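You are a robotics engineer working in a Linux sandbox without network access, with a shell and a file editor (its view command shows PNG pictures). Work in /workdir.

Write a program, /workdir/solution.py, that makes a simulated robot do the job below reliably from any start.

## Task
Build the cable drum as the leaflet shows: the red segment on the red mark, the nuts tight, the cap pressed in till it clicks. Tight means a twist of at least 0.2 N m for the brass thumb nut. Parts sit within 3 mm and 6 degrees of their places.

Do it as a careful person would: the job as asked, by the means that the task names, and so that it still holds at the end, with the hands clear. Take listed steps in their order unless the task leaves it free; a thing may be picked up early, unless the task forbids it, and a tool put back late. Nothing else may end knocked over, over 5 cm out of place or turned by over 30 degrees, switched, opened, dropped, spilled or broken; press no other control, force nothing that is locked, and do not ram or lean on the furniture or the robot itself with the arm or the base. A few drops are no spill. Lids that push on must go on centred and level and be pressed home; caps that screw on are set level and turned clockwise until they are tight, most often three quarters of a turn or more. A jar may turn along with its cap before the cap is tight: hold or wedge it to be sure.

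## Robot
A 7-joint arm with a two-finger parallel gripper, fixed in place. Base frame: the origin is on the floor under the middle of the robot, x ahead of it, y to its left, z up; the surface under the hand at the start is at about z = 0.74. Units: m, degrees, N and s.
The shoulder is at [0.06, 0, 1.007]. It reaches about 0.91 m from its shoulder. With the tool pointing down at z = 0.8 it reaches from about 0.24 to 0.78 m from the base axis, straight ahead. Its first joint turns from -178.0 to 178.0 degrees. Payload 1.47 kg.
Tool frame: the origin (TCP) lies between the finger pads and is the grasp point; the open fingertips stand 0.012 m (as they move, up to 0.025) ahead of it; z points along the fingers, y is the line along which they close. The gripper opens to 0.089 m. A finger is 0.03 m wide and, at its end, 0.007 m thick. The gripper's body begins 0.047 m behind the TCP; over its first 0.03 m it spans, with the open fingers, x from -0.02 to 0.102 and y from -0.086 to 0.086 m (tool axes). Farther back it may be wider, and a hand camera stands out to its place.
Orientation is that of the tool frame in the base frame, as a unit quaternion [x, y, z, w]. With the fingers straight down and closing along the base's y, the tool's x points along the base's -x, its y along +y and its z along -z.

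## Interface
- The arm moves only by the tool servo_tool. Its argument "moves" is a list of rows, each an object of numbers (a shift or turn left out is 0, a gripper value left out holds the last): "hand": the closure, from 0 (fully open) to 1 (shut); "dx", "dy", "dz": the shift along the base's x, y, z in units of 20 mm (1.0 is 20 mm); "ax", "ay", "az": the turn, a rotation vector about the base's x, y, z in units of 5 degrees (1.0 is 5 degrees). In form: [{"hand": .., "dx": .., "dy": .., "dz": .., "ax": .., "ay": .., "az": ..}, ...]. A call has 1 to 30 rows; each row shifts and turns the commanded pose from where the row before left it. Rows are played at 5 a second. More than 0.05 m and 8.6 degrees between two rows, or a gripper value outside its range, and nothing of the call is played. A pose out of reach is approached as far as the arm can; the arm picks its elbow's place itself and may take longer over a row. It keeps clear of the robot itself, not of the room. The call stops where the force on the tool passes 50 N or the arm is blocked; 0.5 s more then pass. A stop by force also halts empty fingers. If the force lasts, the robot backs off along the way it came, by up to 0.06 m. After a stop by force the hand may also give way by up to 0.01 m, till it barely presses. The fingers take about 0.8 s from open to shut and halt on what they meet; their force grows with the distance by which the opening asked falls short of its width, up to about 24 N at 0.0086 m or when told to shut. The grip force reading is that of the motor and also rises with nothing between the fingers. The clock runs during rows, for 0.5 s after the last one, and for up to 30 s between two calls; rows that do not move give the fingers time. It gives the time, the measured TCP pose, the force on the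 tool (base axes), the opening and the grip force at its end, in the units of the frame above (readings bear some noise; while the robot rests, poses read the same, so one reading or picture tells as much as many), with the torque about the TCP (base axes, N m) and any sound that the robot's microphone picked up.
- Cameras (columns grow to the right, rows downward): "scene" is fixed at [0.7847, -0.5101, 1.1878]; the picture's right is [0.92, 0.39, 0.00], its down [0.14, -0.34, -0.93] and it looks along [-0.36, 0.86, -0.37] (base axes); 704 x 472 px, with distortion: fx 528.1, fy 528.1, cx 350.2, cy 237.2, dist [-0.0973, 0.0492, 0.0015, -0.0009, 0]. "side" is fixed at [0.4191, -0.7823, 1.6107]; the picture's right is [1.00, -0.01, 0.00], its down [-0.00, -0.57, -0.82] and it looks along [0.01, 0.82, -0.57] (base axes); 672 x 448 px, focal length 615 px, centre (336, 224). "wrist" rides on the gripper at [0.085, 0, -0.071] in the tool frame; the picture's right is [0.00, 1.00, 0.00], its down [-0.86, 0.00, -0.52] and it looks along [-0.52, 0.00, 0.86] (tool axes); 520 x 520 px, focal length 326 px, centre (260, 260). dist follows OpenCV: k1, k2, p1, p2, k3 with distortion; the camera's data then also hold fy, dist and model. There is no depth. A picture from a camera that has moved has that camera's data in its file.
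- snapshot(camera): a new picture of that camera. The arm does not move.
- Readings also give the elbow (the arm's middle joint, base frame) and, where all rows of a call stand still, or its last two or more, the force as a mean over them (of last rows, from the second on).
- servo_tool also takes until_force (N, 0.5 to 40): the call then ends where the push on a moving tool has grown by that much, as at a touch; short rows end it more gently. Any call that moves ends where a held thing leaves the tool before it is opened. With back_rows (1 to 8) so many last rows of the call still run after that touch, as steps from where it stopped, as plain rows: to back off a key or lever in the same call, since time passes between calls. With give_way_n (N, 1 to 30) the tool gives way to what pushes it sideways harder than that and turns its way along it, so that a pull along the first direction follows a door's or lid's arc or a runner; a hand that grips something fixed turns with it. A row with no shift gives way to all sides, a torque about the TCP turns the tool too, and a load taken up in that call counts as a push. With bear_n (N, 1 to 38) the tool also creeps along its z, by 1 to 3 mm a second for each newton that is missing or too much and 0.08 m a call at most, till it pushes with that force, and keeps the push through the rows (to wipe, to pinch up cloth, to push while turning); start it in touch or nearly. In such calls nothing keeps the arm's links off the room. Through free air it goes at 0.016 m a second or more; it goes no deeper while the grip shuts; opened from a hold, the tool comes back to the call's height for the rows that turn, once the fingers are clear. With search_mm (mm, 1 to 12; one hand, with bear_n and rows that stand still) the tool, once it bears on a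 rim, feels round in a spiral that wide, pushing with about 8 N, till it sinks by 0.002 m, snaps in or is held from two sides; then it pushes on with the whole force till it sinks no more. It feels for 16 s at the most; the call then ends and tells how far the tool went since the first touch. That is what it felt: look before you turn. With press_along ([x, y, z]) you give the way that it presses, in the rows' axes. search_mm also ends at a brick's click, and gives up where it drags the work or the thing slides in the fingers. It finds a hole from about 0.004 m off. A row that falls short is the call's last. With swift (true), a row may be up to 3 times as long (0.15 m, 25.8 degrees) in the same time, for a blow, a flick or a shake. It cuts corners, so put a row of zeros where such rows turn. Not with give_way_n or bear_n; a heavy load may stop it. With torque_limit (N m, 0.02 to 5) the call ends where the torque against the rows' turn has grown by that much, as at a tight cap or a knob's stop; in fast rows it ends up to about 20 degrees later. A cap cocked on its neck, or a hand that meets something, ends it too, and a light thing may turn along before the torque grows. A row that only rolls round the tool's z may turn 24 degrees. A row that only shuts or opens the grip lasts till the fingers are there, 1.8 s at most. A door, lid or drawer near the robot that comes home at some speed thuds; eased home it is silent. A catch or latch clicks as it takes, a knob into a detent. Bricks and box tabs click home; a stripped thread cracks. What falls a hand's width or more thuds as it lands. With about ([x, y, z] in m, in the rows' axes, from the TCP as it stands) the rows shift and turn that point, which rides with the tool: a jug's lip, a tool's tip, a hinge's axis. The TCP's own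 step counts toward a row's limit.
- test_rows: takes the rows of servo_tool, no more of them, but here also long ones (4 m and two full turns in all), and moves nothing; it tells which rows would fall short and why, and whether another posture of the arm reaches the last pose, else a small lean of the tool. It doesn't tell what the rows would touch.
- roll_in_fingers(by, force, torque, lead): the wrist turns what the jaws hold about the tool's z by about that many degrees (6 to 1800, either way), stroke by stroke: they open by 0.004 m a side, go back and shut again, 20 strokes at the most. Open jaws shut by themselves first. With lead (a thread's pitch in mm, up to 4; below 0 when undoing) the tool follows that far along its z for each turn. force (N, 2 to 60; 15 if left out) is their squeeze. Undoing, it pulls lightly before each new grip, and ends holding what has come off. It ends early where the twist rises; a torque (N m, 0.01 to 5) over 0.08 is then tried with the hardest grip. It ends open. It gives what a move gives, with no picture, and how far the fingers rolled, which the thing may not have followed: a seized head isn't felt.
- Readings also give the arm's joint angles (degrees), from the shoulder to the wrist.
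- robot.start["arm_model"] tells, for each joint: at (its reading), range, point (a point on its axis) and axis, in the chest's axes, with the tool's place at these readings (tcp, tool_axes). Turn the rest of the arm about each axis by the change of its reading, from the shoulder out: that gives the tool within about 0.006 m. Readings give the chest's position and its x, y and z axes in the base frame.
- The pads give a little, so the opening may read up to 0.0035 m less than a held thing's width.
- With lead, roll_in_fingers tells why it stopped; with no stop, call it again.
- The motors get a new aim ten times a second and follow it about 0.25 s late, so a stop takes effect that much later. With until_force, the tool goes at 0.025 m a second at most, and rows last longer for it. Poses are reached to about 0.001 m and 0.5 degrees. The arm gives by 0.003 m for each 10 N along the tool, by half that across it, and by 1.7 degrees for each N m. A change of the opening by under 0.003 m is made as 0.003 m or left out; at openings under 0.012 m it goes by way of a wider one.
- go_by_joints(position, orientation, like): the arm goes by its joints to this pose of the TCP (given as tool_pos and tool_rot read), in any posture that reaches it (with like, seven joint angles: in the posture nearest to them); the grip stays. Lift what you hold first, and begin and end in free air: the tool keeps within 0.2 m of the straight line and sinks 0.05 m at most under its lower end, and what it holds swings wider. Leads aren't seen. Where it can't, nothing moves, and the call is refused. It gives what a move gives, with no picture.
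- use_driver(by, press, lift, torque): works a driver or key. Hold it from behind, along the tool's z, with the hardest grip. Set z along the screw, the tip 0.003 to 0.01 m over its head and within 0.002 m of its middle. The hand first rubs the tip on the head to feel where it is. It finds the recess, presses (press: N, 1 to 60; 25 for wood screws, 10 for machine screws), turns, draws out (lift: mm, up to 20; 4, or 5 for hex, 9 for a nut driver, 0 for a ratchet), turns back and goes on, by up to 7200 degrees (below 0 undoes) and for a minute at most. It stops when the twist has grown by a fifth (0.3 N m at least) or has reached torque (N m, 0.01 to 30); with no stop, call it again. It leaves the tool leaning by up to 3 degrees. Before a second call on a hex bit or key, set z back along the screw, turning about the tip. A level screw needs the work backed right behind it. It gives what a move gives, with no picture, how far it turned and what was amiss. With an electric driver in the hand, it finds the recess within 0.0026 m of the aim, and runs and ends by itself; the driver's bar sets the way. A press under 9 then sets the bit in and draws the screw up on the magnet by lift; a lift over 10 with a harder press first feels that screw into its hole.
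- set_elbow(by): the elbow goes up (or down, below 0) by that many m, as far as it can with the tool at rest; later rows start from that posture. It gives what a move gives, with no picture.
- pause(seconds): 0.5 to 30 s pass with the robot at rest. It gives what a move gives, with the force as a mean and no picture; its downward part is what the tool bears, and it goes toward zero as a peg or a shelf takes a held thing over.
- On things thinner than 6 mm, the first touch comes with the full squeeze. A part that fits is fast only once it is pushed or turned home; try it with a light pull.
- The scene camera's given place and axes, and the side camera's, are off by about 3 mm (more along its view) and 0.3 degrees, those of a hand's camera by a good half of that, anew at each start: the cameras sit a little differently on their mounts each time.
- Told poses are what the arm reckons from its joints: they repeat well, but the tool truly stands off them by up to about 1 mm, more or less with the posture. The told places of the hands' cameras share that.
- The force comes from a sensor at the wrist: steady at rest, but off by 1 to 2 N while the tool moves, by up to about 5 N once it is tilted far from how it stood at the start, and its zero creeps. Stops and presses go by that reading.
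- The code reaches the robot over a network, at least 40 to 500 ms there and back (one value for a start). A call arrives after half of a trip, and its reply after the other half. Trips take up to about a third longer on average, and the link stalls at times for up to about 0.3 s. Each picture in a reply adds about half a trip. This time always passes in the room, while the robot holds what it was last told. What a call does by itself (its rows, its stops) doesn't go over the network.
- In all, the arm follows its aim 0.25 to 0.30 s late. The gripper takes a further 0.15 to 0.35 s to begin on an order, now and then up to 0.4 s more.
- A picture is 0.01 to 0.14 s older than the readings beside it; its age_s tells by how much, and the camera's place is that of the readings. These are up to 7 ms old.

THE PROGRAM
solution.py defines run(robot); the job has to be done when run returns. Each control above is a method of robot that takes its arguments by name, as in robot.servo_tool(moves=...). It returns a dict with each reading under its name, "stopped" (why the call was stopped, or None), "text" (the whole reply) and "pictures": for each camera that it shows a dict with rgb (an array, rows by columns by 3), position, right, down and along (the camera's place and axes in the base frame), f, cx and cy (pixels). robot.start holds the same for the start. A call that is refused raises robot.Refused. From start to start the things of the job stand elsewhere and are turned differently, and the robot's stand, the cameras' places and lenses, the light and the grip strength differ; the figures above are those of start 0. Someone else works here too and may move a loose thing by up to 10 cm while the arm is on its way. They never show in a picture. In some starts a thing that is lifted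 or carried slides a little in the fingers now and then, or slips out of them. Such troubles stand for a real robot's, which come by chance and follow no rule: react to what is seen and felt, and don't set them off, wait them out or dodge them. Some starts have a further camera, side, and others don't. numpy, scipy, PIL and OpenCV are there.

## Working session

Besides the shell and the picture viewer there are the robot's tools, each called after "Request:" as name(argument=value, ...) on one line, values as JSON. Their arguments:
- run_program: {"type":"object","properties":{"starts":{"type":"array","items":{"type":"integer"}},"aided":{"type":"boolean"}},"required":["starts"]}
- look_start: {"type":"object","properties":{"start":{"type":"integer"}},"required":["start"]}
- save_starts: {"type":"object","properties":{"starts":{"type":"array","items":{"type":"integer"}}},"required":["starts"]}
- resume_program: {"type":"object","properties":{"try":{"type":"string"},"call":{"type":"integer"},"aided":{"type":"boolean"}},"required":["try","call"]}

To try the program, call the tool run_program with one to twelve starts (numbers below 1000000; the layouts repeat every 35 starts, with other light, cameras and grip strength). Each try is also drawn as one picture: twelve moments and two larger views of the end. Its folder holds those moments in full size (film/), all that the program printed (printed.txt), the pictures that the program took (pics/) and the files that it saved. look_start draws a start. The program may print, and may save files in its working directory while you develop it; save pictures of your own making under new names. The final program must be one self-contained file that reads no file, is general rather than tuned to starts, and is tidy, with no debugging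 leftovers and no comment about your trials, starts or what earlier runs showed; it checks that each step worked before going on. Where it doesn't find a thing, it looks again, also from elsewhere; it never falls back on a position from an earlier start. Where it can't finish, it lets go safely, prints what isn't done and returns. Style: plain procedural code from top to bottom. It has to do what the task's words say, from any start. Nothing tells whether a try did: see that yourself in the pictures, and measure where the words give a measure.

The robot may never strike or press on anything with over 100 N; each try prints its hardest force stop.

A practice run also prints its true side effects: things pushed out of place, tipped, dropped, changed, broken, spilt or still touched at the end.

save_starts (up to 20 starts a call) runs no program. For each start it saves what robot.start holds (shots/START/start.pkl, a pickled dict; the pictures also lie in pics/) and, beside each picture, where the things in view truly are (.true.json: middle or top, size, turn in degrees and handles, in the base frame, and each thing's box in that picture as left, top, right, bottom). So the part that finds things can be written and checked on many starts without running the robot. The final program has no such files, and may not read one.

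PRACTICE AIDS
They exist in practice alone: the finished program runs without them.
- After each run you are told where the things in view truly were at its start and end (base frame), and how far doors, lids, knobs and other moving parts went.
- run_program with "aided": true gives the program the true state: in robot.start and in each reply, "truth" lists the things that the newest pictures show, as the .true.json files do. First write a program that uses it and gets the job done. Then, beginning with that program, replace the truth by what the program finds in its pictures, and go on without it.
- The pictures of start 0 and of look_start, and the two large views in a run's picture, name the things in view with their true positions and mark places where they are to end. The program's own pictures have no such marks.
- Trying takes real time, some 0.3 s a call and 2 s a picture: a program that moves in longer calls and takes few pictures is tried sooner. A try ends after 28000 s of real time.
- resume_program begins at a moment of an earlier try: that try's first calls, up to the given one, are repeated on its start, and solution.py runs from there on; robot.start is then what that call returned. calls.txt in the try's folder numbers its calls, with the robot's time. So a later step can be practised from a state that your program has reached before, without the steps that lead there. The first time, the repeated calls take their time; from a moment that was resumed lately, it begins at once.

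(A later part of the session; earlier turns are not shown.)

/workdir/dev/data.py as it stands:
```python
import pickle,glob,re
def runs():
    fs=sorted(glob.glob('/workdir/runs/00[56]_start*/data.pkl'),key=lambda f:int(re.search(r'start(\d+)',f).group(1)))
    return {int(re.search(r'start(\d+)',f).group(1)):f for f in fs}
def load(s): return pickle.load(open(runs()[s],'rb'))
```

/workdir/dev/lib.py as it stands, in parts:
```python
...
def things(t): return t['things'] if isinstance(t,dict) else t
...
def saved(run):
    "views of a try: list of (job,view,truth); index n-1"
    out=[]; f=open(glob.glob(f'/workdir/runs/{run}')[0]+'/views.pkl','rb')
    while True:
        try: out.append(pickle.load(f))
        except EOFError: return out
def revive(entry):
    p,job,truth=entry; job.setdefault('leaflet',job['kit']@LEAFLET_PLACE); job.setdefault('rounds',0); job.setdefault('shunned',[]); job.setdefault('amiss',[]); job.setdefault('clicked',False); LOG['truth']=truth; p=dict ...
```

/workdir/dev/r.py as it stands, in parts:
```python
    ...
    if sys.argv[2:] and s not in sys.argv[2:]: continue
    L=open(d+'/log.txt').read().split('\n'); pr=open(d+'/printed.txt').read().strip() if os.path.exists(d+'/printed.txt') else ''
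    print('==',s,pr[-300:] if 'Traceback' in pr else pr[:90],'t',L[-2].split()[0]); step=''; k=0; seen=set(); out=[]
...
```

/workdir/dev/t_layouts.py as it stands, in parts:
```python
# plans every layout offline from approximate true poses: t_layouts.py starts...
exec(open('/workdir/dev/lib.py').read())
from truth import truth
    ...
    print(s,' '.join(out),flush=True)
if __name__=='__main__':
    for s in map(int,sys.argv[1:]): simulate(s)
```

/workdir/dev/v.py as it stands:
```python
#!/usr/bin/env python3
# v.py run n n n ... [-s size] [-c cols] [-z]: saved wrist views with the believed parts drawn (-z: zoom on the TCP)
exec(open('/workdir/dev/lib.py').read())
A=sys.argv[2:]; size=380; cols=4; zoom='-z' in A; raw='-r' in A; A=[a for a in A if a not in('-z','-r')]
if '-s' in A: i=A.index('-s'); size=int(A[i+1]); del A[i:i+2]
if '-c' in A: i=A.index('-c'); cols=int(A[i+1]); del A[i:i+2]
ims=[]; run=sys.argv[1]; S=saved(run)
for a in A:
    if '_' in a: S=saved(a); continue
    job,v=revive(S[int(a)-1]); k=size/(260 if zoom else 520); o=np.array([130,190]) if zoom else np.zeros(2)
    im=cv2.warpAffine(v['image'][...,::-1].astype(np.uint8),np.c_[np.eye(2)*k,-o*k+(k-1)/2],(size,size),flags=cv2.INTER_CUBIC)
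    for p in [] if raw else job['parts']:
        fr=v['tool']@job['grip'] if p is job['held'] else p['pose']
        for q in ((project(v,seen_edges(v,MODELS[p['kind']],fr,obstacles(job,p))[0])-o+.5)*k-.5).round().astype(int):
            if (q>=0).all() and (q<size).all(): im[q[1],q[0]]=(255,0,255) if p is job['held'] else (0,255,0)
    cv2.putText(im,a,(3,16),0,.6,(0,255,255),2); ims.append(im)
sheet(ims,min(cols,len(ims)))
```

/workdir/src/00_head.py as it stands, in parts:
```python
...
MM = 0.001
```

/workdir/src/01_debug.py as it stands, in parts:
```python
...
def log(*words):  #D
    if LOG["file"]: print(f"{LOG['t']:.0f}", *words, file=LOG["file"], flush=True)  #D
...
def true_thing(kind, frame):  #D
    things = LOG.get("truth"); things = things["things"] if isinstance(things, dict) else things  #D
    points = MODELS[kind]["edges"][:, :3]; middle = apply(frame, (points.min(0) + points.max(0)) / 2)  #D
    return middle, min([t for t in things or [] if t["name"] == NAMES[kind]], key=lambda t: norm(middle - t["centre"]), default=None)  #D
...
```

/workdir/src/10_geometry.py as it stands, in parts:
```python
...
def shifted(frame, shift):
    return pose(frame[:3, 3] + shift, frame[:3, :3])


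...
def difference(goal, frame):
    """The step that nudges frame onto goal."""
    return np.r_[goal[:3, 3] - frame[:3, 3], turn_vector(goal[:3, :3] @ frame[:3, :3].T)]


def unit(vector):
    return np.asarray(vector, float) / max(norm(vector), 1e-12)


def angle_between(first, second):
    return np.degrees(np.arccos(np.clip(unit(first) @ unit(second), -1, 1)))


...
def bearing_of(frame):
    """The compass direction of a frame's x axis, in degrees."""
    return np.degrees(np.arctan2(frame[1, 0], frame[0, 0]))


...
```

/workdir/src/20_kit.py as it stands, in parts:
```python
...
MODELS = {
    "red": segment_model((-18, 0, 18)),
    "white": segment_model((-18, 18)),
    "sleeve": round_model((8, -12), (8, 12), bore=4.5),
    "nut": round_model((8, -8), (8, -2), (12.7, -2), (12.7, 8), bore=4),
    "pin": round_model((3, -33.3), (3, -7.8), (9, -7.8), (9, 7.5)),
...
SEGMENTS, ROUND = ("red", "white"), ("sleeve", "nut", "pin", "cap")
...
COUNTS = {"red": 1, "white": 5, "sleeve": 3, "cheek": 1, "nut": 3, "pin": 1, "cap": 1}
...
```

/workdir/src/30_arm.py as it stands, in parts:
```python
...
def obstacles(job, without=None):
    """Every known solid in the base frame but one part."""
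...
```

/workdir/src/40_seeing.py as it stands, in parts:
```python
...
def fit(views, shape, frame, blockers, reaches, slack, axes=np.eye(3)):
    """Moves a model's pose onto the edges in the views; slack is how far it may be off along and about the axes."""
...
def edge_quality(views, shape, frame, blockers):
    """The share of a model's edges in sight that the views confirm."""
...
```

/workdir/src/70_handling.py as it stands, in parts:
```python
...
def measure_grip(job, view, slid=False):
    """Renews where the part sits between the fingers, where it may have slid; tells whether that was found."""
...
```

View /workdir/view/a.png

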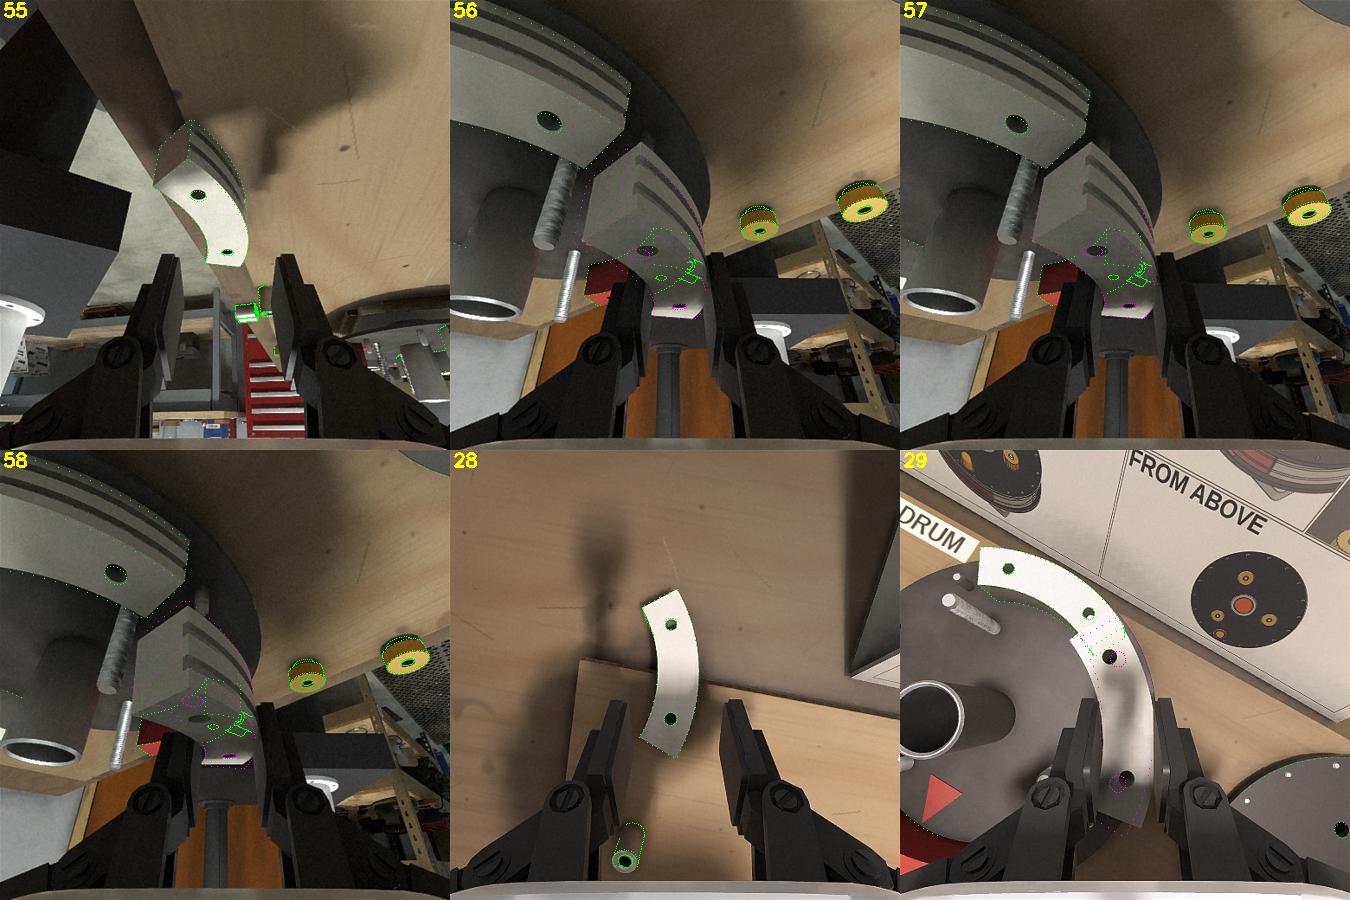

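```bash
cd /workdir && cat > dev/t_grip.py <<'E'
# offline test of measure_grip on saved in-hand views
exec(open('/workdir/dev/lib.py').read())
import re
from multiprocessing import Pool
def errors(kind,frame,axes):
    middle,t=true_thing(kind,frame)
    miss=(t['centre']-middle-Z*0.0003)@axes*1e3
    tilt=angle_between(frame[:3,2],Z); fold=lambda a:min(a,180-a)
    yaw=(t.get('turn',0)-bearing_of(frame)+45)%90-45 if kind in SEGMENTS or kind=='cheek' else 0
    return np.r_[miss,fold(t['tilt'])-fold(tilt),yaw]
def work(d):
    run=os.path.basename(d); L=open(d+'/log.txt').read(); out=[]
    S=saved(run)
    for n in map(int,re.findall(r'  grip (\d+) ',L)):
        job,v=revive(S[n-1]); kind=job['held']['kind']; axes=v['tool'][:3,:3]
        if v['truth'] is None: continue
        e0=errors(kind,v['tool']@job['grip'],axes); g0=job['grip']
        ok=measure_grip(job,v)
        e1=errors(kind,v['tool']@job['grip'],axes)
        out.append((run,n,kind,e0,e1,ok,edge_quality([v],MODELS[kind],v['tool']@job['grip'],obstacles(job)),difference(job['grip'],g0)))
    return out
if __name__=='__main__':
    D=sorted(sum((glob.glob(f'/workdir/runs/{a}_start*') for a in sys.argv[1:]),[]))
    R=sum(Pool(os.cpu_count()).map(work,D),[])
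    pickle.dump(R,open('/tmp/grip.pkl','wb'))
    np.set_printoptions(precision=1)
    for kind in COUNTS:
        E=np.array([r[4] for r in R if r[2]==kind]); print(kind,len(E),'median',np.median(E,0),'mad',np.median(abs(E-np.median(E,0)),0)*1.5)
    for r in R:
        if r[2]!='cheek' and (max(norm(r[3][:3]),norm(r[4][:3]))>2.5 or max(abs(r[3][3:]).max(),abs(r[4][3:]).max())>2.5 or r[6]<.4): print(r[0],r[1],r[2],r[3],'->',r[4],r[5],round(r[6],2))
E
nproc; python3 -c "
exec(open('/workdir/dev/lib.py').read())
S=saved('022_start42'); print([t for t in things(S[28][2]) if 'white' in t['name']][:2])"; time python3 dev/t_grip.py 021 022
```

```text
2
[{'name': 'white rim segment', 'centre': [0.172, 0.56, 0.765], 'size': [0.092, 0.031, 0.024], 'yaw': 149.0, 'tilt': 0, 'foot_top_z': [0.753, 0.777]}, {'name': 'white rim segment', 'centre': [0.598, 0.477, 0.799], 'size': [0.092, 0.031, 0.024], 'yaw': 135.0, 'tilt': 0, 'foot_top_z': [0.787, 0.811]}]
red 16 median [ 0.2  0.1 -0.3 -0.2  0.1] mad [ 0.8  0.4  0.6  0.1 67.2]
white 102 median [  0.1   0.1   0.4  -0.2 -13.6] mad [ 0.9  0.6  1.   0.4 41.7]
sleeve 68 median [ 0.9  0.1 -0.6 -0.1  0. ] mad [0.9 0.4 1.  0.2 0. ]
cheek 13 median [-0.1 -0.1  2.2 -0.2 44.4] mad [0.4 0.4 1.  0.2 0.9]
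nut 57 median [ 0.6 -0.1 -0.4 -0.2  0. ] mad [0.6 0.4 0.7 0.2 0. ]
pin 17 median [ 0.2 -0.1 -0.6 -0.   0. ] mad [0.5 0.3 0.9 0.6 0. ]
cap 17 median [ 0.5  0.  -0.1 -0.2  0. ] mad [0.5 0.5 0.7 0.1 0. ]
021_start18 30 red [  0.1  -0.3   1.    0.6 -44.8] -> [-0.6  0.3  0.8  0.5 44.9] True 0.68
021_start18 31 red [ -0.8   0.9   0.7   0.9 -45. ] -> [-0.5  0.4  0.7  0.7 44.8] True 0.7
021_start18 36 white [ -0.8  -0.7   0.6   0.8 -44.7] -> [ -0.9  -0.3   0.5   0.2 -44.7] True 0.72
021_start18 41 white [ 0.2  0.9 -0.3 -0.1 15.3] -> [ 0.3  0.7 -0.2 -0.1 15.4] True 0.65
021_start18 46 white [  0.2  -0.2   0.6   0.7 -15. ] -> [  0.3   0.1   0.5   0.5 -15.2] True 0.74
021_start18 51 white [  0.2   0.2   1.7  -0.3 -15.3] -> [ -0.5  -0.3   1.6  -0.3 -15. ] True 0.66
021_start18 56 white [  0.2  -0.6   4.5 -15.1   9.9] -> [  0.2  -0.6   4.5 -15.1   9.9] False 0.16
021_start18 70 white [ 0.6 -0.1 -0.2  0.7 15.4] -> [ 0.3  0.1 -0.2  0.6 15.2] True 0.7
021_start18 75 sleeve [ 0.8  0.3 -1.9 -0.3  0. ] -> [ 1.7  0.2 -1.8 -0.3  0. ] True 0.63
021_start18 86 sleeve [-1.   0.9  0.9  2.9  0. ] -> [-1.2  0.8  0.9  3.   0. ] True 0.69
021_start18 87 sleeve [-0.6  0.1  0.3  3.   0. ] -> [-1.1  0.3  0.3  2.9  0. ] True 0.69
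021_start18 113 nut [ 1.1 -0.4 -1.2  5.9  0. ] -> [ 1.  -0.1 -1.2  5.8  0. ] True 0.65
021_start18 120 pin [-0.4 -0.1 -1.  -0.1  0. ] -> [-0.3 -0.2 -1.  -0.1  0. ] True 0.3
021_start19 19 red [  0.1   1.1   0.5  -0.3 -44.9] -> [-0.   0.8  0.7 -0.3 45. ] True 0.77
021_start19 24 white [ -0.7   0.3   1.4   0.9 -45. ] -> [-0.7  0.7  1.3  0.7 44.7] True 0.69
021_start19 25 white [ -0.6   1.2   2.2   0.2 -44.7] -> [ -0.5   0.7   2.1   0.4 -44.9] True 0.73
021_start19 30 white [ 0.3 -0.4  0.9 -0.1 15.6] -> [ 0.2 -0.7  0.9 -0.1 15.5] True 0.71
021_start19 35 white [ -0.1  -0.5   0.7  -0.1 -14.9] -> [ -0.1  -0.5   0.8  -0.  -15. ] True 0.75
021_start19 40 white [ -1.   -0.2   1.2   0.7 -15.2] -> [ -0.5  -0.3   0.8   0.3 -13.7] True 0.71
021_start19 69 white [-0.5 -0.4  1.2  0.1 -9.8] -> [-0.9 -0.1  1.2  0.1 -9.8] True 0.58
021_start19 73 white [ 0.1 -1.1  0.9 -0.3 14.9] -> [-0.2 -0.8  0.9 -0.3 14.8] True 0.7
021_start19 99 nut [-0.2  0.5  0.5 -0.   0. ] -> [-2.   0.2  3.   3.1  0. ] True 0.67
021_start19 129 pin [-1.6  0.2  0.  -0.2  0. ] -> [-1.5  0.1  0.  -0.2  0. ] True 0.31
021_start25 30 red [ 1.3 -0.  -0.5 -0.1 45. ] -> [ 0.7 -0.  -0.4 -0.1 44.7] True 0.78
021_start25 35 white [-0.5  0.   1.4  0.1 44.8] -> [ -0.4  -0.4   1.4   0.1 -44.9] True 0.63
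021_start25 40 white [ 0.9  0.8 -1.  -0.2 15. ] -> [ 0.8  0.4 -0.8 -0.5 15. ] True 0.67
021_start25 45 white [ -0.9   0.5   1.6   0.  -19.7] -> [ -0.1   0.    0.7  -0.9 -22.3] True 0.73
021_start25 49 white [ -0.8  -0.1   1.3  -0.1 -14.7] -> [ -0.4   0.3   1.3  -0.3 -14.8] True 0.73
021_start25 54 white [ -0.6   0.2   1.7  -0.3 -14.6] -> [ -0.5  -0.1   1.6  -0.4 -14.3] True 0.71
021_start25 59 white [ 0.6  0.3 -0.3 -0.2 14.7] -> [ 0.5 -0.1 -0.2 -0.2 14.7] True 0.72
021_start25 85 nut [ 0.4  0.1 -1.9  7.8  0. ] -> [ 1.2  0.4 -1.5 -0.7  0. ] True 0.7
021_start25 104 pin [ 0.5 -0.2  0.9  5.9  0. ] -> [ 0.2 -0.6  0.8  5.8  0. ] True 0.68
021_start25 105 pin [0.1 0.5 1.5 5.9 0. ] -> [0.2 0.5 1.5 5.9 0. ] True 0.67
021_start25 106 pin [ 0.5 -0.1  0.6  6.7  0. ] -> [ 0.6 -0.6  0.5  6.6  0. ] True 0.62
021_start30 19 red [ 0.1  0.4 -0.9 -0.3 44.9] -> [  0.4   0.3  -0.7  -0.6 -45. ] True 0.71
021_start30 24 white [  1.8  -0.8  -0.8  -0.3 -44.9] -> [  1.3  -1.   -0.7  -0.3 -44.7] True 0.68
021_start30 29 white [-0.  -0.7 -0.5 -0.3 14.7] -> [ 0.2 -0.7 -0.4 -0.1 14.7] True 0.69
021_start30 34 white [  0.8   0.1  -0.6  -0.2 -14.7] -> [  1.1   0.4  -0.4  -0.1 -14.8] True 0.66
021_start30 39 white [  0.5   0.8  -0.8  -0.4 -14.9] -> [  1.2   0.5  -0.6  -0.5 -15. ] True 0.63
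021_start30 40 white [  1.7   0.6  -0.6   0.7 -15. ] -> [  1.8   0.6  -0.5   0.9 -15.1] True 0.63
021_start5 30 red [ -0.6  -0.1   0.4   0.7 -45. ] -> [-0.8 -0.1  0.3  0.4 44.9] True 0.73
021_start5 35 white [-0.2 -0.   0.8  0.9 44.7] -> [-0.5  0.7  0.8  0.7 44.6] True 0.6
021_start5 40 white [ 0.8 -0.  -0.6 -0.3 15. ] -> [ 1.2  0.3 -0.5 -0.3 14.9] True 0.67
021_start5 45 white [  0.4  -0.8   1.1  -0.2 -14.8] -> [ -0.1  -0.7   1.   -0.5 -14.8] True 0.66
021_start5 50 white [ -0.7  -0.1   1.3  -0.3 -14.9] -> [ -0.7  -0.6   1.2  -0.3 -14.7] True 0.7
021_start5 55 white [-0.2 -0.4  1.1 -0.1 15.1] -> [ 0.1 -0.   1.1 -0.1 15.4] True 0.67
021_start5 56 white [ 0.1 -0.6  0.5 -0.1 15.3] -> [-0.2 -0.7  0.4 -0.1 15.5] True 0.7
021_start5 67 sleeve [ 1.8  0.4 -0.1  2.7  0. ] -> [-0.1  0.4  0.1 -1.5  0. ] True 0.59
021_start5 68 sleeve [-0.6  0.2 -0.2  4.8  0. ] -> [-0.5  0.1 -0.1  4.8  0. ] True 0.57
021_start5 105 pin [-0.4 -0.2  0.5 -2.   0. ] -> [-0.4 -0.2  0.5 -2.   0. ] False 0.22
021_start8 19 red [ 0.3  0.   0.2 -0.2 44.9] -> [ 0.8 -0.   0.3 -0.2 44.9] True 0.71
021_start8 34 white [ 0.8 -0.3  0.5 -0.  44.7] -> [ 1.3 -0.4  0.6 -0.3 44.9] True 0.65
021_start8 39 white [ 0.9 -0.2  0.1 -0.2 14.9] -> [ 1.1 -0.3  0.2 -0.1 14.9] True 0.65
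021_start8 44 white [ 1.2  0.6 -0.2 -1.1 10.2] -> [ 1.2  0.8 -0.1 -1.1 10.3] True 0.61
021_start8 48 white [  2.2  -0.3   0.2   0.7 -15.5] -> [  1.4  -0.3   0.2   0.5 -15.4] True 0.59
021_start8 49 white [  1.5  -0.7   0.1  -0.2 -15.4] -> [  1.4  -0.5   0.2  -0.5 -15.2] True 0.62
021_start8 54 white [  3.    0.3   2.8  -0.2 -15.1] -> [  0.2   0.1   1.8  -1.3 -15.7] True 0.71
021_start8 55 white [ -0.1  -0.    2.2   0.8 -15.8] -> [  0.1  -0.1   2.2   0.8 -15.8] True 0.69
021_start8 60 white [-0.   0.3 -0.1 -0.2 15. ] -> [ 0.6  0.5  0.  -0.2 15. ] True 0.7
021_start8 77 sleeve [ 1.4 -0.   2.1  1.8  0. ] -> [ 0.4 -0.3  2.1  1.8  0. ] True 0.57
021_start8 79 sleeve [ 1.4 -0.2  1.4  2.8  0. ] -> [ 1.4 -0.1  1.4  2.7  0. ] True 0.61
022_start42 19 red [  0.2   0.3  -1.2  -0.3 -44.9] -> [  0.2   0.2  -1.1  -0.4 -44.9] True 0.71
022_start42 24 white [ 0.2  0.6  0.5 -0.2 45. ] -> [  0.4   0.2   0.4  -0.2 -44.8] True 0.66
022_start42 29 white [ 0.8  0.   2.   1.8 15.2] -> [ 7.4 -0.4  9.3  1.9 15.4] True 0.29
022_start42 30 white [ 7.4 -0.3  8.6  1.9 -9.9] -> [ 7.7 -0.3  8.6  1.9 -9.9] True 0.28
022_start42 36 white [ 0.2  0.4  0.9  0.7 15.2] -> [-0.3  0.1  0.8  0.7 15.3] True 0.69
022_start42 41 white [  0.8  -1.1  -0.6  -0.1 -15. ] -> [  0.9  -0.7  -0.5  -0.3 -14.9] True 0.75
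022_start42 46 white [  0.    0.2  -1.   -0.2 -14.7] -> [  0.2   0.1  -0.8  -0.4 -14.6] True 0.7
022_start42 51 white [ 0.4 -0.9  1.9  0.6 15.2] -> [ 0.9 -0.4 -0.1  0.5 13.8] True 0.69
022_start42 97 pin [ 0.3 -0.4 -1.2 -0.1  0. ] -> [ 0.2 -0.3 -1.2 -0.1  0. ] True 0.29
022_start43 19 red [ 0.1  0.2 -0.2 -0.1 45. ] -> [  0.6   0.4  -0.   -0.2 -44.9] True 0.71
022_start43 29 white [ -0.6   0.3   0.3   0.7 -44.6] -> [ -0.2   0.2   0.4   0.5 -44.7] True 0.68
022_start43 34 white [-0.   0.7 -0.2 -0.2 15.1] -> [ 0.8  0.7 -0.1 -0.3 15. ] True 0.64
022_start43 44 white [ 0.   1.   1.5  0.  10.3] -> [-0.1  1.2  1.4  0.  10.5] True 0.61
022_start43 48 white [ -0.5   0.3   2.2   0.9 -15.1] -> [ -0.4   0.9   2.1   0.5 -15.3] True 0.7
022_start43 53 white [  0.8   0.4  -0.2  -0.2 -14.7] -> [  1.    0.7  -0.1  -0.4 -14.8] True 0.64
022_start43 63 white [ 0.9 -0.2  0.2 -0.1 15.2] -> [ 0.8  0.5  0.3 -0.3 15.2] True 0.72
022_start43 111 pin [ 0.5  0.1  0.  -0.2  0. ] -> [ 0.4 -0.2  0.  -0.2  0. ] True 0.34
022_start49 30 red [  0.7  -0.2  -0.6  -0.2 -44.7] -> [  0.9  -0.   -0.4  -0.2 -44.8] True 0.7
022_start49 38 white [  1.    0.   -0.8  -0.4 -44.7] -> [  1.    0.   -0.7  -0.4 -44.8] True 0.69
022_start49 43 white [ 0.3 -1.  -1.  -0.3 14.9] -> [-0.7  0.   0.  -0.5 13.9] True 0.63
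022_start49 48 white [ -1.2  -0.2   0.6   0.6 -15.1] -> [ -1.3   0.1   0.5   0.5 -15.2] True 0.65
022_start49 53 white [  2.    0.7   0.9  -0.3 -15. ] -> [ -0.9   0.4   0.7  -0.5 -16.3] True 0.71
022_start49 54 white [ -0.6   0.1   0.8  -0.1 -15. ] -> [ -0.8   0.1   0.8  -0.1 -15.1] True 0.72
022_start49 59 white [-0.2 -0.2  1.   0.6 15.1] -> [-0.5  0.1  0.1  0.1 14.7] True 0.69
022_start49 167 pin [ 0.1  0.5 -1.2 -0.   0. ] -> [ 0.3  0.5 -1.2 -0.   0. ] True 0.32
022_start49 173 cap [0.3 0.1 4.3 0.5 0. ] -> [-0.8  0.1  0.6  0.5  0. ] True 0.62
022_start61 19 red [ 0.3 -0.1  0.9 -0.  44.7] -> [-0.1 -0.4  0.8 -0.2 44.5] True 0.77
022_start61 24 white [-1.2 -0.5  1.3  0.8 44.6] -> [-0.3  0.   1.2  0.5 44.3] True 0.68
022_start61 39 white [-0.3  0.3  0.6  0.8 14.7] -> [-0.2 -0.2  0.6  0.7 14.4] True 0.72
022_start61 44 white [ -0.4  -0.5   0.6   0.8 -15.7] -> [  0.1   0.3   0.6   0.8 -16. ] True 0.59
022_start61 49 white [  0.5  -0.2   0.6   0.8 -15.3] -> [ -0.2  -0.1   0.6   0.8 -15.6] True 0.74
022_start61 54 white [ 0.1 -0.8  1.  -0.1 15. ] -> [-0.4  0.2  1.  -0.2 14.8] True 0.69
022_start61 60 sleeve [ 1.8  0.1 -1.9 -0.3  0. ] -> [ 1.3  0.1 -1.9 -0.2  0. ] True 0.74
022_start61 73 sleeve [ 1.2  0.2 -2.1 -0.1  0. ] -> [ 2.4  0.5 -2.  -0.   0. ] True 0.54
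022_start61 74 sleeve [ 2.9  0.2 -2.1 -0.   0. ] -> [ 2.8  0.1 -2.1 -0.1  0. ] True 0.56
022_start61 75 sleeve [ 2.7  0.1 -1.6 -0.1  0. ] -> [ 3.   0.2 -1.5 -0.2  0. ] True 0.58
022_start61 107 nut [ 1.   0.1 -0.8  6.7  0. ] -> [ 0.8 -0.2 -0.8  6.7  0. ] True 0.63
022_start61 123 pin [-0.1 -0.2 -1.2 -0.   0. ] -> [ 0.6 -0.1 -1.2 -0.   0. ] True 0.38
022_start63 30 red [-0.4  0.3 -0.3 -0.1 44.7] -> [-0.5  0.4 -0.3 -0.2 44.6] True 0.71
022_start63 35 white [  0.6   0.2  -1.   -0.2 -44.9] -> [  0.8   0.3  -0.8  -0.4 -44.7] True 0.76
022_start63 40 white [ 0.1 -0.3  0.9  0.8 14.5] -> [ 0.1  0.5 -0.3  0.7 13.6] True 0.65
022_start63 45 white [  0.1  -0.3   1.   -0.4 -14.8] -> [ -0.3   0.1   0.9  -0.3 -14.9] True 0.75
022_start63 50 white [  0.1   0.2   1.1  -0.2 -15.2] -> [ -0.4  -0.    0.9  -0.3 -15.1] True 0.67
022_start63 55 white [ 0.6  0.1 -0.8 -0.4 14.6] -> [ 0.2  0.3 -0.8 -0.5 14.5] True 0.69
022_start63 60 sleeve [ 1.  -0.  -2.3 -0.3  0. ] -> [ 1.6 -0.  -2.3 -0.5  0. ] True 0.71
022_start63 61 sleeve [ 1.4  0.5 -2.3  0.8  0. ] -> [ 1.3  0.2 -2.3  0.8  0. ] True 0.71
022_start63 62 sleeve [ 1.8  0.4 -2.7  0.7  0. ] -> [ 2.   0.8 -2.7  0.7  0. ] True 0.71
022_start63 63 sleeve [ 2.   0.6 -2.3  0.9  0. ] -> [ 2.2  0.7 -2.3  0.9  0. ] True 0.67
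022_start64 19 red [  0.6  -0.1  -0.5  -0.2 -44.4] -> [  0.8  -0.3  -0.3  -0.2 -44.3] True 0.78
022_start64 24 white [ -1.7  -0.4   3.4   0.7 -44.5] -> [-0.  -0.3  0.7 -0.1 44.2] True 0.73
022_start64 25 white [ -0.5  -0.4   1.   -0.  -44.9] -> [ -0.5  -0.5   1.   -0.1 -44.9] True 0.74
022_start64 30 white [ 0.3 -0.3 -1.4 -0.2 15.5] -> [ 1.4 -0.5 -1.2 -0.4 15.4] True 0.62
022_start64 31 white [ 1.4 -0.4 -0.2 -0.1 15.4] -> [ 0.8 -0.3 -0.1 -0.1 15.4] True 0.64
022_start64 41 white [  0.3  -0.7  -0.3  -0.3 -14.7] -> [  0.5  -0.9  -0.3  -0.3 -14.4] True 0.73
022_start64 46 white [-2.1 -2.8 11.7 18.4 39.9] -> [-2.  -3.5  7.5 15.1 40.1] True 0.39
022_start64 47 white [-1.7 -3.2  7.8 18.7 40.1] -> [-2.1 -3.1  7.8 18.6 40.1] True 0.36
022_start64 51 white [  0.7  -0.   -0.5  -0.4 -14.5] -> [  0.4  -0.5  -0.4  -0.3 -14.5] True 0.68
022_start64 56 white [ 0.6 -0.7 -0.1 -0.4 14.9] -> [ 0.6 -0.5 -0.1 -0.4 15. ] True 0.73
022_start64 83 nut [ 0.4 -0.2 -1.2  7.9  0. ] -> [ 0.4 -0.2 -1.2  7.8  0. ] True 0.52
022_start64 100 pin [ 0.2  0.3 -0.6 -0.3  0. ] -> [ 0.6  0.  -0.6 -0.2  0. ] True 0.31
022_start65 19 red [  0.1  -0.6  -0.8  -0.4 -44.9] -> [  0.3  -0.8  -0.6  -0.6 -44.8] True 0.73
022_start65 24 white [-1.  -0.4  1.8 -0.1 44.8] -> [-1.4  0.1  1.6 -0.3 44.7] True 0.71
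022_start65 29 white [-0.4 -0.3 -1.1 -0.2 14.6] -> [ 0.1  0.2 -0.9 -0.4 14.7] True 0.7
022_start65 34 white [ -0.4  -0.2   1.2  -0.2 -15.1] -> [ -0.7   0.1   1.1  -0.2 -15.2] True 0.69
022_start65 39 white [ -0.5   0.4  -0.6  -0.1 -14.9] -> [ -0.5   0.   -0.5  -0.2 -14.9] True 0.74
022_start65 44 white [-0.1  0.6  0.  -0.2 29.7] -> [ 0.2  0.1  0.1 -0.1 29.7] True 0.64
022_start65 48 white [-0.4  0.7 -0.1 -0.2 29.9] -> [-0.3  0.5 -0.1 -0.2 29.9] True 0.61
022_start65 52 white [-0.3 -0.1  1.   0.9 15. ] -> [-0.6  0.1  0.2  0.8 14. ] True 0.71
022_start66 30 red [  0.1   0.1  -0.5  -0.2 -44.7] -> [  0.2  -0.2  -0.5  -0.2 -44.7] True 0.79
022_start66 40 white [  1.4  -0.5  -0.4  -0.3 -44.8] -> [  1.5  -0.3  -0.3  -0.4 -44.6] True 0.71
022_start66 41 white [  0.7  -0.2  -0.5  -0.4 -44.6] -> [  0.6  -0.2  -0.4  -0.3 -44.4] True 0.74
022_start66 46 white [-1.1  0.7  0.8 -0.1 15.5] -> [-0.9  0.5  0.7 -0.  15.7] True 0.66
022_start66 51 white [  0.6  -0.7   0.6  -0.4 -14.6] -> [  0.1  -0.2   0.6  -0.4 -14.6] True 0.67
022_start66 56 white [  0.8   1.1   0.6   0.8 -15.1] -> [  3.4   0.7  -3.4  -0.5 -14.2] True 0.42
022_start66 57 white [  3.4   0.3  -3.8   1.9 -14.7] -> [  3.3   0.3  -3.8   1.9 -14.6] True 0.43
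022_start66 58 white [  3.1   0.1  -6.8   7.6 -14.7] -> [  4.9   0.3  -4.7   0.6 -14.8] True 0.36
022_start66 59 white [  4.    0.6  -8.1   8.7 -14.6] -> [  2.2   0.6  -1.9  -2.9 -13.6] True 0.37
022_start66 60 white [  2.    0.8  -3.2   8.8 -14.9] -> [  2.6   1.1  -3.2   8.7 -14.9] True 0.3
022_start66 61 white [  0.5  -0.9   4.9   9.7 -14.8] -> [  0.5  -0.9   4.9   9.7 -14.8] False 0.06
022_start66 62 white [  0.8  -0.4   7.   13.7 -10. ] -> [  0.8  -0.4   7.   13.7 -10. ] False 0.01
022_start66 73 white [  0.3   0.5  -0.7  -0.1 -14.5] -> [  0.1   0.3  -0.6  -0.2 -14.5] True 0.74
022_start66 78 white [ 1.2 -0.4 -0.  -0.2 15. ] -> [ 1.1  0.6  0.1 -0.3 15. ] True 0.63
022_start66 79 white [ 0.1  0.4 -0.1  0.9 15.5] -> [-0.   0.1 -0.   0.7 15.5] True 0.62
022_start66 131 pin [-0.2 -0.1 -0.6 -0.3  0. ] -> [-0.2 -0.1 -0.6 -0.3  0. ] False 0.25
022_start69 30 red [ -0.5   0.   -0.4  -0.3 -44.9] -> [ -0.5   0.2  -0.3  -0.2 -44.6] True 0.72
022_start69 35 white [-0.9  0.3  0.1 -0.1 44.9] -> [-0.7  0.1  0.3 -0.3 45. ] True 0.67
022_start69 40 white [ 0.3  0.5 -0.4 -0.5 15. ] -> [-0.2  0.2  1.2 -0.5 14.4] True 0.68
022_start69 45 white [  1.3   0.6  -0.4  -0.2 -14.8] -> [  1.4   0.5  -0.3  -0.5 -14.7] True 0.76
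022_start69 50 white [  0.7   0.8   0.1  -0.2 -15. ] -> [  0.8   0.7   0.2  -0.2 -15.2] True 0.69
022_start69 55 white [ 0.1  0.2  1.  -0.2 14.9] -> [-0.1  0.4  1.  -0.4 14.8] True 0.7
022_start69 106 pin [ 0.1  0.4 -0.1 -0.4  0. ] -> [-0.1  0.4 -0.1 -0.4  0. ] True 0.31
real	0m19.896s
user	0m33.085s
sys	0m0.764s
```

```bash
cd /workdir && sed -i "s/t.get('turn',0)/t.get('yaw',0)/; s/+45)%90-45/+90)%180-90/" dev/t_grip.py && python3 dev/t_grip.py 021 022 | grep -v "pin\|nut\|sleeve " | cut -c1-120; cat > dev/taps.py <<'E'
import sys,glob,re,collections
C=collections.defaultdict(collections.Counter)
for d in sorted(sum((glob.glob(f'/workdir/runs/{a}_start*') for a in sys.argv[1:]),[])):
    k=0; step=''
    for l in open(d+'/log.txt'):
        w=l.split()
        if len(w)<2: continue
        if w[1]=='STEP': step=w[2]
        if w[1]=='lowered': k+=1
        if w[1]=='gripped': k=0
        if w[1]=='seated' and k: C[step][k]+=1; k=0
for s,c in C.items(): print(s,sorted(c.items()))
E
python3 dev/taps.py 021 022
```

```text
red 16 median [ 0.2  0.1 -0.3 -0.2  0. ] mad [0.8 0.4 0.6 0.1 0.3]
white 102 median [ 0.1  0.1  0.4 -0.2 -0. ] mad [0.9 0.6 1.  0.4 0.4]
cheek 13 median [-0.1 -0.1  2.2 -0.2 -0. ] mad [0.4 0.4 1.  0.2 0.1]
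cap 17 median [ 0.5  0.  -0.1 -0.2  0. ] mad [0.5 0.5 0.7 0.1 0. ]
021_start18 56 white [  0.2  -0.6   4.5 -15.1   0.9] -> [  0.2  -0.6   4.5 -15.1   0.9] False 0.16
021_start19 25 white [-0.6  1.2  2.2  0.2  0.3] -> [-0.5  0.7  2.1  0.4  0.1] True 0.73
021_start8 54 white [ 3.   0.3  2.8 -0.2  0.9] -> [ 0.2  0.1  1.8 -1.3  0.3] True 0.71
022_start42 29 white [0.8 0.  2.  1.8 8.2] -> [ 7.4 -0.4  9.3  1.9  8.4] True 0.29
022_start42 30 white [ 7.4 -0.3  8.6  1.9  8.1] -> [ 7.7 -0.3  8.6  1.9  8.1] True 0.28
022_start49 173 cap [0.3 0.1 4.3 0.5 0. ] -> [-0.8  0.1  0.6  0.5  0. ] True 0.62
022_start64 24 white [-1.7 -0.4  3.4  0.7  1.5] -> [-0.  -0.3  0.7 -0.1  0.2] True 0.73
022_start64 46 white [-2.1 -2.8 11.7 18.4 -3.1] -> [-2.  -3.5  7.5 15.1 -2.9] True 0.39
022_start64 47 white [-1.7 -3.2  7.8 18.7 -2.9] -> [-2.1 -3.1  7.8 18.6 -2.9] True 0.36
022_start66 56 white [ 0.8  1.1  0.6  0.8 -3.1] -> [ 3.4  0.7 -3.4 -0.5 -2.2] True 0.42
022_start66 57 white [ 3.4  0.3 -3.8  1.9 -1.7] -> [ 3.3  0.3 -3.8  1.9 -1.6] True 0.43
022_start66 58 white [ 3.1  0.1 -6.8  7.6 -2.7] -> [ 4.9  0.3 -4.7  0.6 -2.8] True 0.36
022_start66 59 white [ 4.   0.6 -8.1  8.7 -3.6] -> [ 2.2  0.6 -1.9 -2.9 -2.6] True 0.37
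022_start66 60 white [ 2.   0.8 -3.2  8.8 -2.9] -> [ 2.6  1.1 -3.2  8.7 -2.9] True 0.3
022_start66 61 white [ 0.5 -0.9  4.9  9.7 -0.8] -> [ 0.5 -0.9  4.9  9.7 -0.8] False 0.06
022_start66 62 white [ 0.8 -0.4  7.  13.7 -0. ] -> [ 0.8 -0.4  7.  13.7 -0. ] False 0.01
red [(1, 14), (2, 1)]
white [(1, 67), (2, 6), (3, 1)]
sleeve [(1, 24), (2, 8), (3, 6), (5, 1), (6, 1), (8, 1), (13, 1)]
cheek [(1, 13)]
nut [(1, 30), (2, 4), (3, 3)]
pin [(1, 10), (3, 1), (8, 1)]
cap [(1, 7), (2, 4), (3, 1)]
```

```bash
cd /workdir && grep -v "call" runs/022_start61/log.txt | awk '$1>=535 && $1<=600' | cut -c1-150; grep -v "call" runs/022_start63/log.txt | awk '$1>=410 && $1<=462' | grep lowered| cut -c1-50; python3 dev/v.py 022_start61 73 75 022_start63 60 63 -c 2 -s 650 -z
```

```text
538  inspect sleeve [70, 71] 0.65 [-101.0 -137.1 12.1] tilt 0 yaw 45 moved [0.6 -0.5 -0.1] 
538  plan (0.82, 'w16 t-20 c0.4 g16', '[-20.7 -35.9 67.0] tilt 160 yaw 60')
547  last look 72 0.72 [-0.9 -2.0 0.0 | 0.0 -0.0 0.0] 
553  gripped 0.0156 [-0.0 -0.3 0.3 | -0.1 0.2 -0.1] [-0.3, 0.5, -0.4]
558   grip 73 0.54 [-1.2 -0.4 -0.1 | 0.0 0.1 -0.0] 
561   lowered [0.3 0.3 45.5 | 0.0 -0.0 -0.0] [-0.2, 0.3, 0.3]
563   grip 74 0.56 [0.1 0.1 -0.0 | 0.0 0.1 -0.0] TRUTH [2.9 0.2 -2.1] tilt 0 vs 0
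566   lowered [0.3 -0.1 45.4 | 0.1 -0.1 -0.0] [-0.1, 0.7, 0.2]
569   lowered [-0.3 0.9 45.5 | 0.1 -0.2 0.0] [-0.1, 0.6, 0.0]
572   lowered [1.4 1.7 45.3 | -0.1 0.4 0.0] [-0.4, 0.4, 0.2]
574   grip 75 0.58 [-0.2 -0.0 -0.0 | 0.0 0.1 -0.0] TRUTH [2.7 0.1 -1.6] tilt 0 vs 0
577   lowered [0.2 1.2 45.5 | 0.1 -0.1 0.1] [-0.4, 0.0, 0.0]
580   lowered [-0.7 0.2 45.5 | 0.3 -0.1 0.3] [-0.1, 0.1, 0.0]
584   lowered [1.8 0.6 45.4 | -0.3 -0.3 -0.2] [-0.1, 0.1, 0.0]
590   lowered [-2.6 -0.6 -0.5 | 0.1 0.3 -0.3] [0.0, 0.2, 0.5]
594   seated [76] 0.0 [0.0 0.0 0.0 | 0.0 0.0 0.0] 
418   lowered [1.2 1.1 44.2 | 0.0 -0.2 -0.1] [0.4,
422   lowered [-0.3 0.9 44.2 | 0.0 -0.2 -0.0] [0.4
425   lowered [0.7 -0.8 44.3 | -0.0 0.2 -0.1] [0.3
428   lowered [0.9 1.8 44.1 | 0.0 -0.2 -0.0] [0.3,
432   lowered [0.2 0.8 44.3 | -0.2 0.3 0.0] [0.4, 
435   lowered [-0.1 -0.2 44.1 | 0.0 0.2 -0.0] [0.6
438   lowered [1.8 1.8 44.0 | 0.0 -0.2 0.1] [0.6, 
441   lowered [-0.6 -2.4 43.2 | 0.0 -0.2 0.1] [0.5
443   lowered [1.7 3.4 44.0 | -0.1 0.3 -0.0] [0.4,
446   lowered [1.0 -0.3 44.2 | -0.1 -0.1 0.1] [0.3
448   lowered [-1.3 0.9 44.1 | -0.1 -0.2 -0.5] [0.
453   lowered [-0.1 0.9 45.3 | 0.1 0.0 -0.0] [0.4,
459   lowered [-0.0 -1.0 -0.3 | -0.3 -0.2 0.0] [0.
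```

View /workdir/view/a.png

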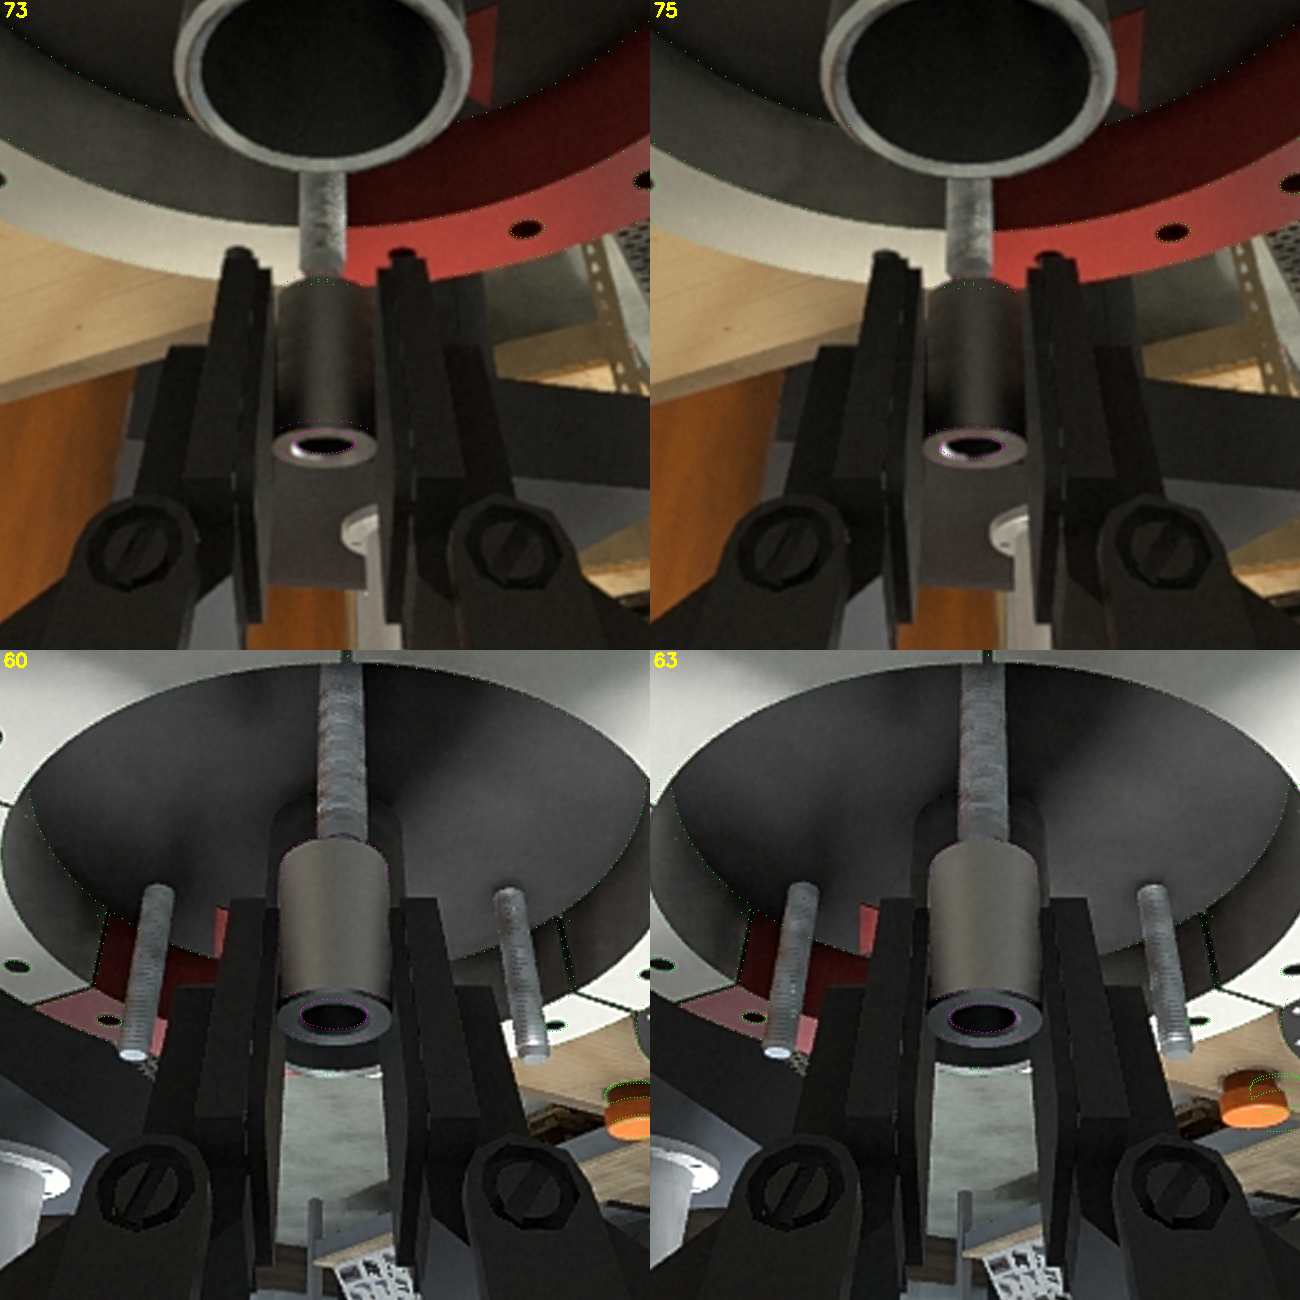

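```bash
cd /workdir && cat > dev/taps2.py <<'E'
import sys,glob,re,collections
C=collections.defaultdict(list)
for d in sorted(sum((glob.glob(f'/workdir/runs/{a}_start*') for a in sys.argv[2:]),[])):
    k=0; step=''
    for l in open(d+'/log.txt'):
        w=l.split()
        if len(w)<2: continue
        if w[1]=='STEP': step=w[2]
        if w[1]=='plan' and w[2]!='None': tilt=int(w[4][1:])
        if w[1]=='last': ll=l.split('[')[1].split('|')[0]; ll=round((float(ll.split()[0])**2+float(ll.split()[1])**2)**.5,1)
        if w[1]=='lowered': k+=1
        if w[1]=='gripped': k=0
        if w[1]=='seated' and k:
            if step==sys.argv[1]: C[tilt].append(f'{k}({ll})')
            k=0
for s,c in sorted(C.items()): print(s,*c)
E
python3 dev/taps2.py sleeve 017 021 022; echo; python3 dev/taps2.py pin 017 021 022;  echo; python3 dev/taps2.py nut 017 021 022
```

```text
-70 1(0.5) 1(0.4) 5(1.2) 1(0.6)
-60 1(0.7)
-20 6(0.9) 8(2.2) 13(1.4) 1(0.2) 3(0.7)
-10 1(0.5) 3(1.1) 1(0.3) 1(0.2) 3(1.2) 2(1.0) 3(1.5) 2(0.5) 1(0.9) 2(0.9) 3(0.9) 2(0.6)
10 2(0.3) 1(0.3) 2(0.2) 1(0.2) 4(0.3) 1(0.4) 5(0.1) 4(0.3) 1(0.3) 2(0.0) 1(0.1) 2(0.2) 3(0.4) 2(0.5) 1(0.3) 1(0.7) 1(0.2) 1(0.1)
30 1(0.2)
50 1(1.2) 1(1.4)
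60 1(0.5) 1(1.3) 1(0.7) 1(0.2) 1(0.1)
70 2(0.4) 1(1.3) 1(0.3) 1(0.1) 1(0.6) 1(0.7)

-70 1(0.1) 1(0.5) 3(0.8) 1(0.4)
-50 8(0.2)
-10 1(0.4)
0 2(0.3) 1(0.3) 1(0.4) 1(0.4) 1(0.6) 1(0.2) 1(0.4) 1(0.2)
70 1(0.7)

0 1(0.1) 1(0.3) 1(0.7) 1(0.1) 1(0.6) 1(1.4) 1(0.3) 1(0.5) 2(0.2) 1(0.6) 3(0.3) 2(0.2) 1(0.3) 1(0.3) 1(0.2) 3(0.6) 1(0.3) 1(0.2) 1(0.2) 1(0.5) 1(0.2) 1(1.4) 1(0.8) 1(0.3) 1(0.3) 1(0.4) 1(0.2) 1(0.2) 1(0.3) 1(0.3) 1(0.2) 3(0.8) 2(0.5) 1(0.1) 2(0.6) 1(0.4) 1(0.5) 1(0.4) 1(0.2) 2(0.6) 1(0.3) 1(0.3) 1(0.9) 1(0.3) 1(0.3) 1(0.6)
```

```bash
cd /workdir && cat > dev/t_last.py <<'E'
exec(open('/workdir/dev/lib.py').read())
import re
from multiprocessing import Pool
LAST=[(1,1,.1),(1,1,1),(.5,.5,1),(.01,.01,.01)]; HAND=[(1,1,.2),(.7,1,.7),(.4,1,.4),(.01,1,.01)]
def work(d):
    run=os.path.basename(d); out=[]; S=saved(run); n=None
    for l in open(d+'/log.txt'):
        w=l.split()
        if len(w)>3 and w[1]=='last': n=int(w[3])
        if len(w)>3 and w[1]=='grip' and n and int(w[2])==n+1:
            j0,v0=revive(S[n-1]); job,v=revive(S[n]); kind=job['held']['kind']
            if v['truth'] is None or kind=='cheek': continue
            part=j0['parts'][[p is job['held'] for p in job['parts']].index(True)]; bl=obstacles(j0,part)
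            F=[fit([v0],MODELS[kind],part['pose'],bl,(5,3,2),(*np.array(s)*MM,.002,.002,.01)) for s in LAST]
            E=[]
            for f in F:
                grip=shifted(job['grip'],(f-F[0])[:3,3]@v0['tool'][:3,:3]*[1,0,1])
                for h in HAND:
                    fr=fit([v],MODELS[kind],v['tool']@grip,obstacles(job),(5,3,2,2),(*np.array(h)*MM,.005,.01,.005),v['tool'][:3,:3])
                    mid,t=true_thing(kind,fr); e=(t['centre']-mid)*1e3; side=unit(v['tool'][:3,1]*[1,1,0])
                    E.append((e@np.cross(Z,side),e[2]))
            out.append((kind,v['tool'][2,0],np.array(E)))
    return out
if __name__=='__main__':
    D=sorted(sum((glob.glob(f'/workdir/runs/{a}_start*') for a in sys.argv[1:]),[]))
    R=sum(Pool(2).map(work,D),[])
    np.set_printoptions(precision=2)
    for name,sel in (('seg',lambda r:r[0] in SEGMENTS),('sleeve low',lambda r:r[0]=='sleeve' and r[1]<-.05),('sleeve high',lambda r:r[0]=='sleeve' and r[1]>=-.05),('nut/cap',lambda r:r[0] in('nut','cap')),('pin',lambda r:r[0]=='pin')):
        E=np.array([r[2] for r in R if sel(r)])[:,:,0]; E=E[abs(E).min(1)<2.5]; print(name,len(E)); print(np.c_[E.mean(0).reshape(4,4),np.sqrt((E**2).mean(0)).reshape(4,4)])
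E
python3 dev/t_last.py 021 022
```

```text
seg 99
[[0.16 0.08 0.15 0.2  0.79 0.61 0.73 0.8 ]
 [0.08 0.06 0.11 0.16 0.54 0.55 0.6  0.68]
 [0.09 0.07 0.12 0.18 0.53 0.54 0.6  0.68]
 [0.18 0.09 0.16 0.21 0.76 0.58 0.65 0.71]]
sleeve low 19
[[ 1.13  0.89  0.88  0.68  1.57  1.19  1.21  1.08]
 [ 0.78  0.62  0.6   0.42  1.12  0.85  0.86  0.77]
 [ 0.47  0.36  0.32  0.15  0.86  0.67  0.67  0.62]
 [ 0.84  0.39  0.33 -0.02  1.18  0.73  0.71  0.58]]
sleeve high 25
[[ 0.12  0.09  0.07  0.01  0.63  0.6   0.59  0.63]
 [ 0.2   0.15  0.14  0.08  0.66  0.62  0.6   0.59]
 [ 0.19  0.14  0.12  0.07  0.63  0.6   0.58  0.58]
 [ 0.14  0.1   0.06 -0.05  0.62  0.57  0.55  0.61]]
nut/cap 62
[[0.56 0.39 0.48 0.45 0.8  0.62 0.68 0.65]
 [0.24 0.16 0.22 0.23 0.57 0.49 0.5  0.5 ]
 [0.19 0.12 0.17 0.17 0.54 0.46 0.47 0.46]
 [0.54 0.26 0.32 0.15 0.78 0.52 0.55 0.5 ]]
pin 14
[[ 0.09  0.08  0.01 -0.03  0.77  0.67  0.66  0.71]
 [ 0.29  0.25  0.17  0.12  0.77  0.67  0.64  0.68]
 [ 0.36  0.3   0.23  0.17  0.79  0.69  0.66  0.69]
 [ 0.19  0.24  0.21  0.18  0.76  0.69  0.68  0.73]]
```

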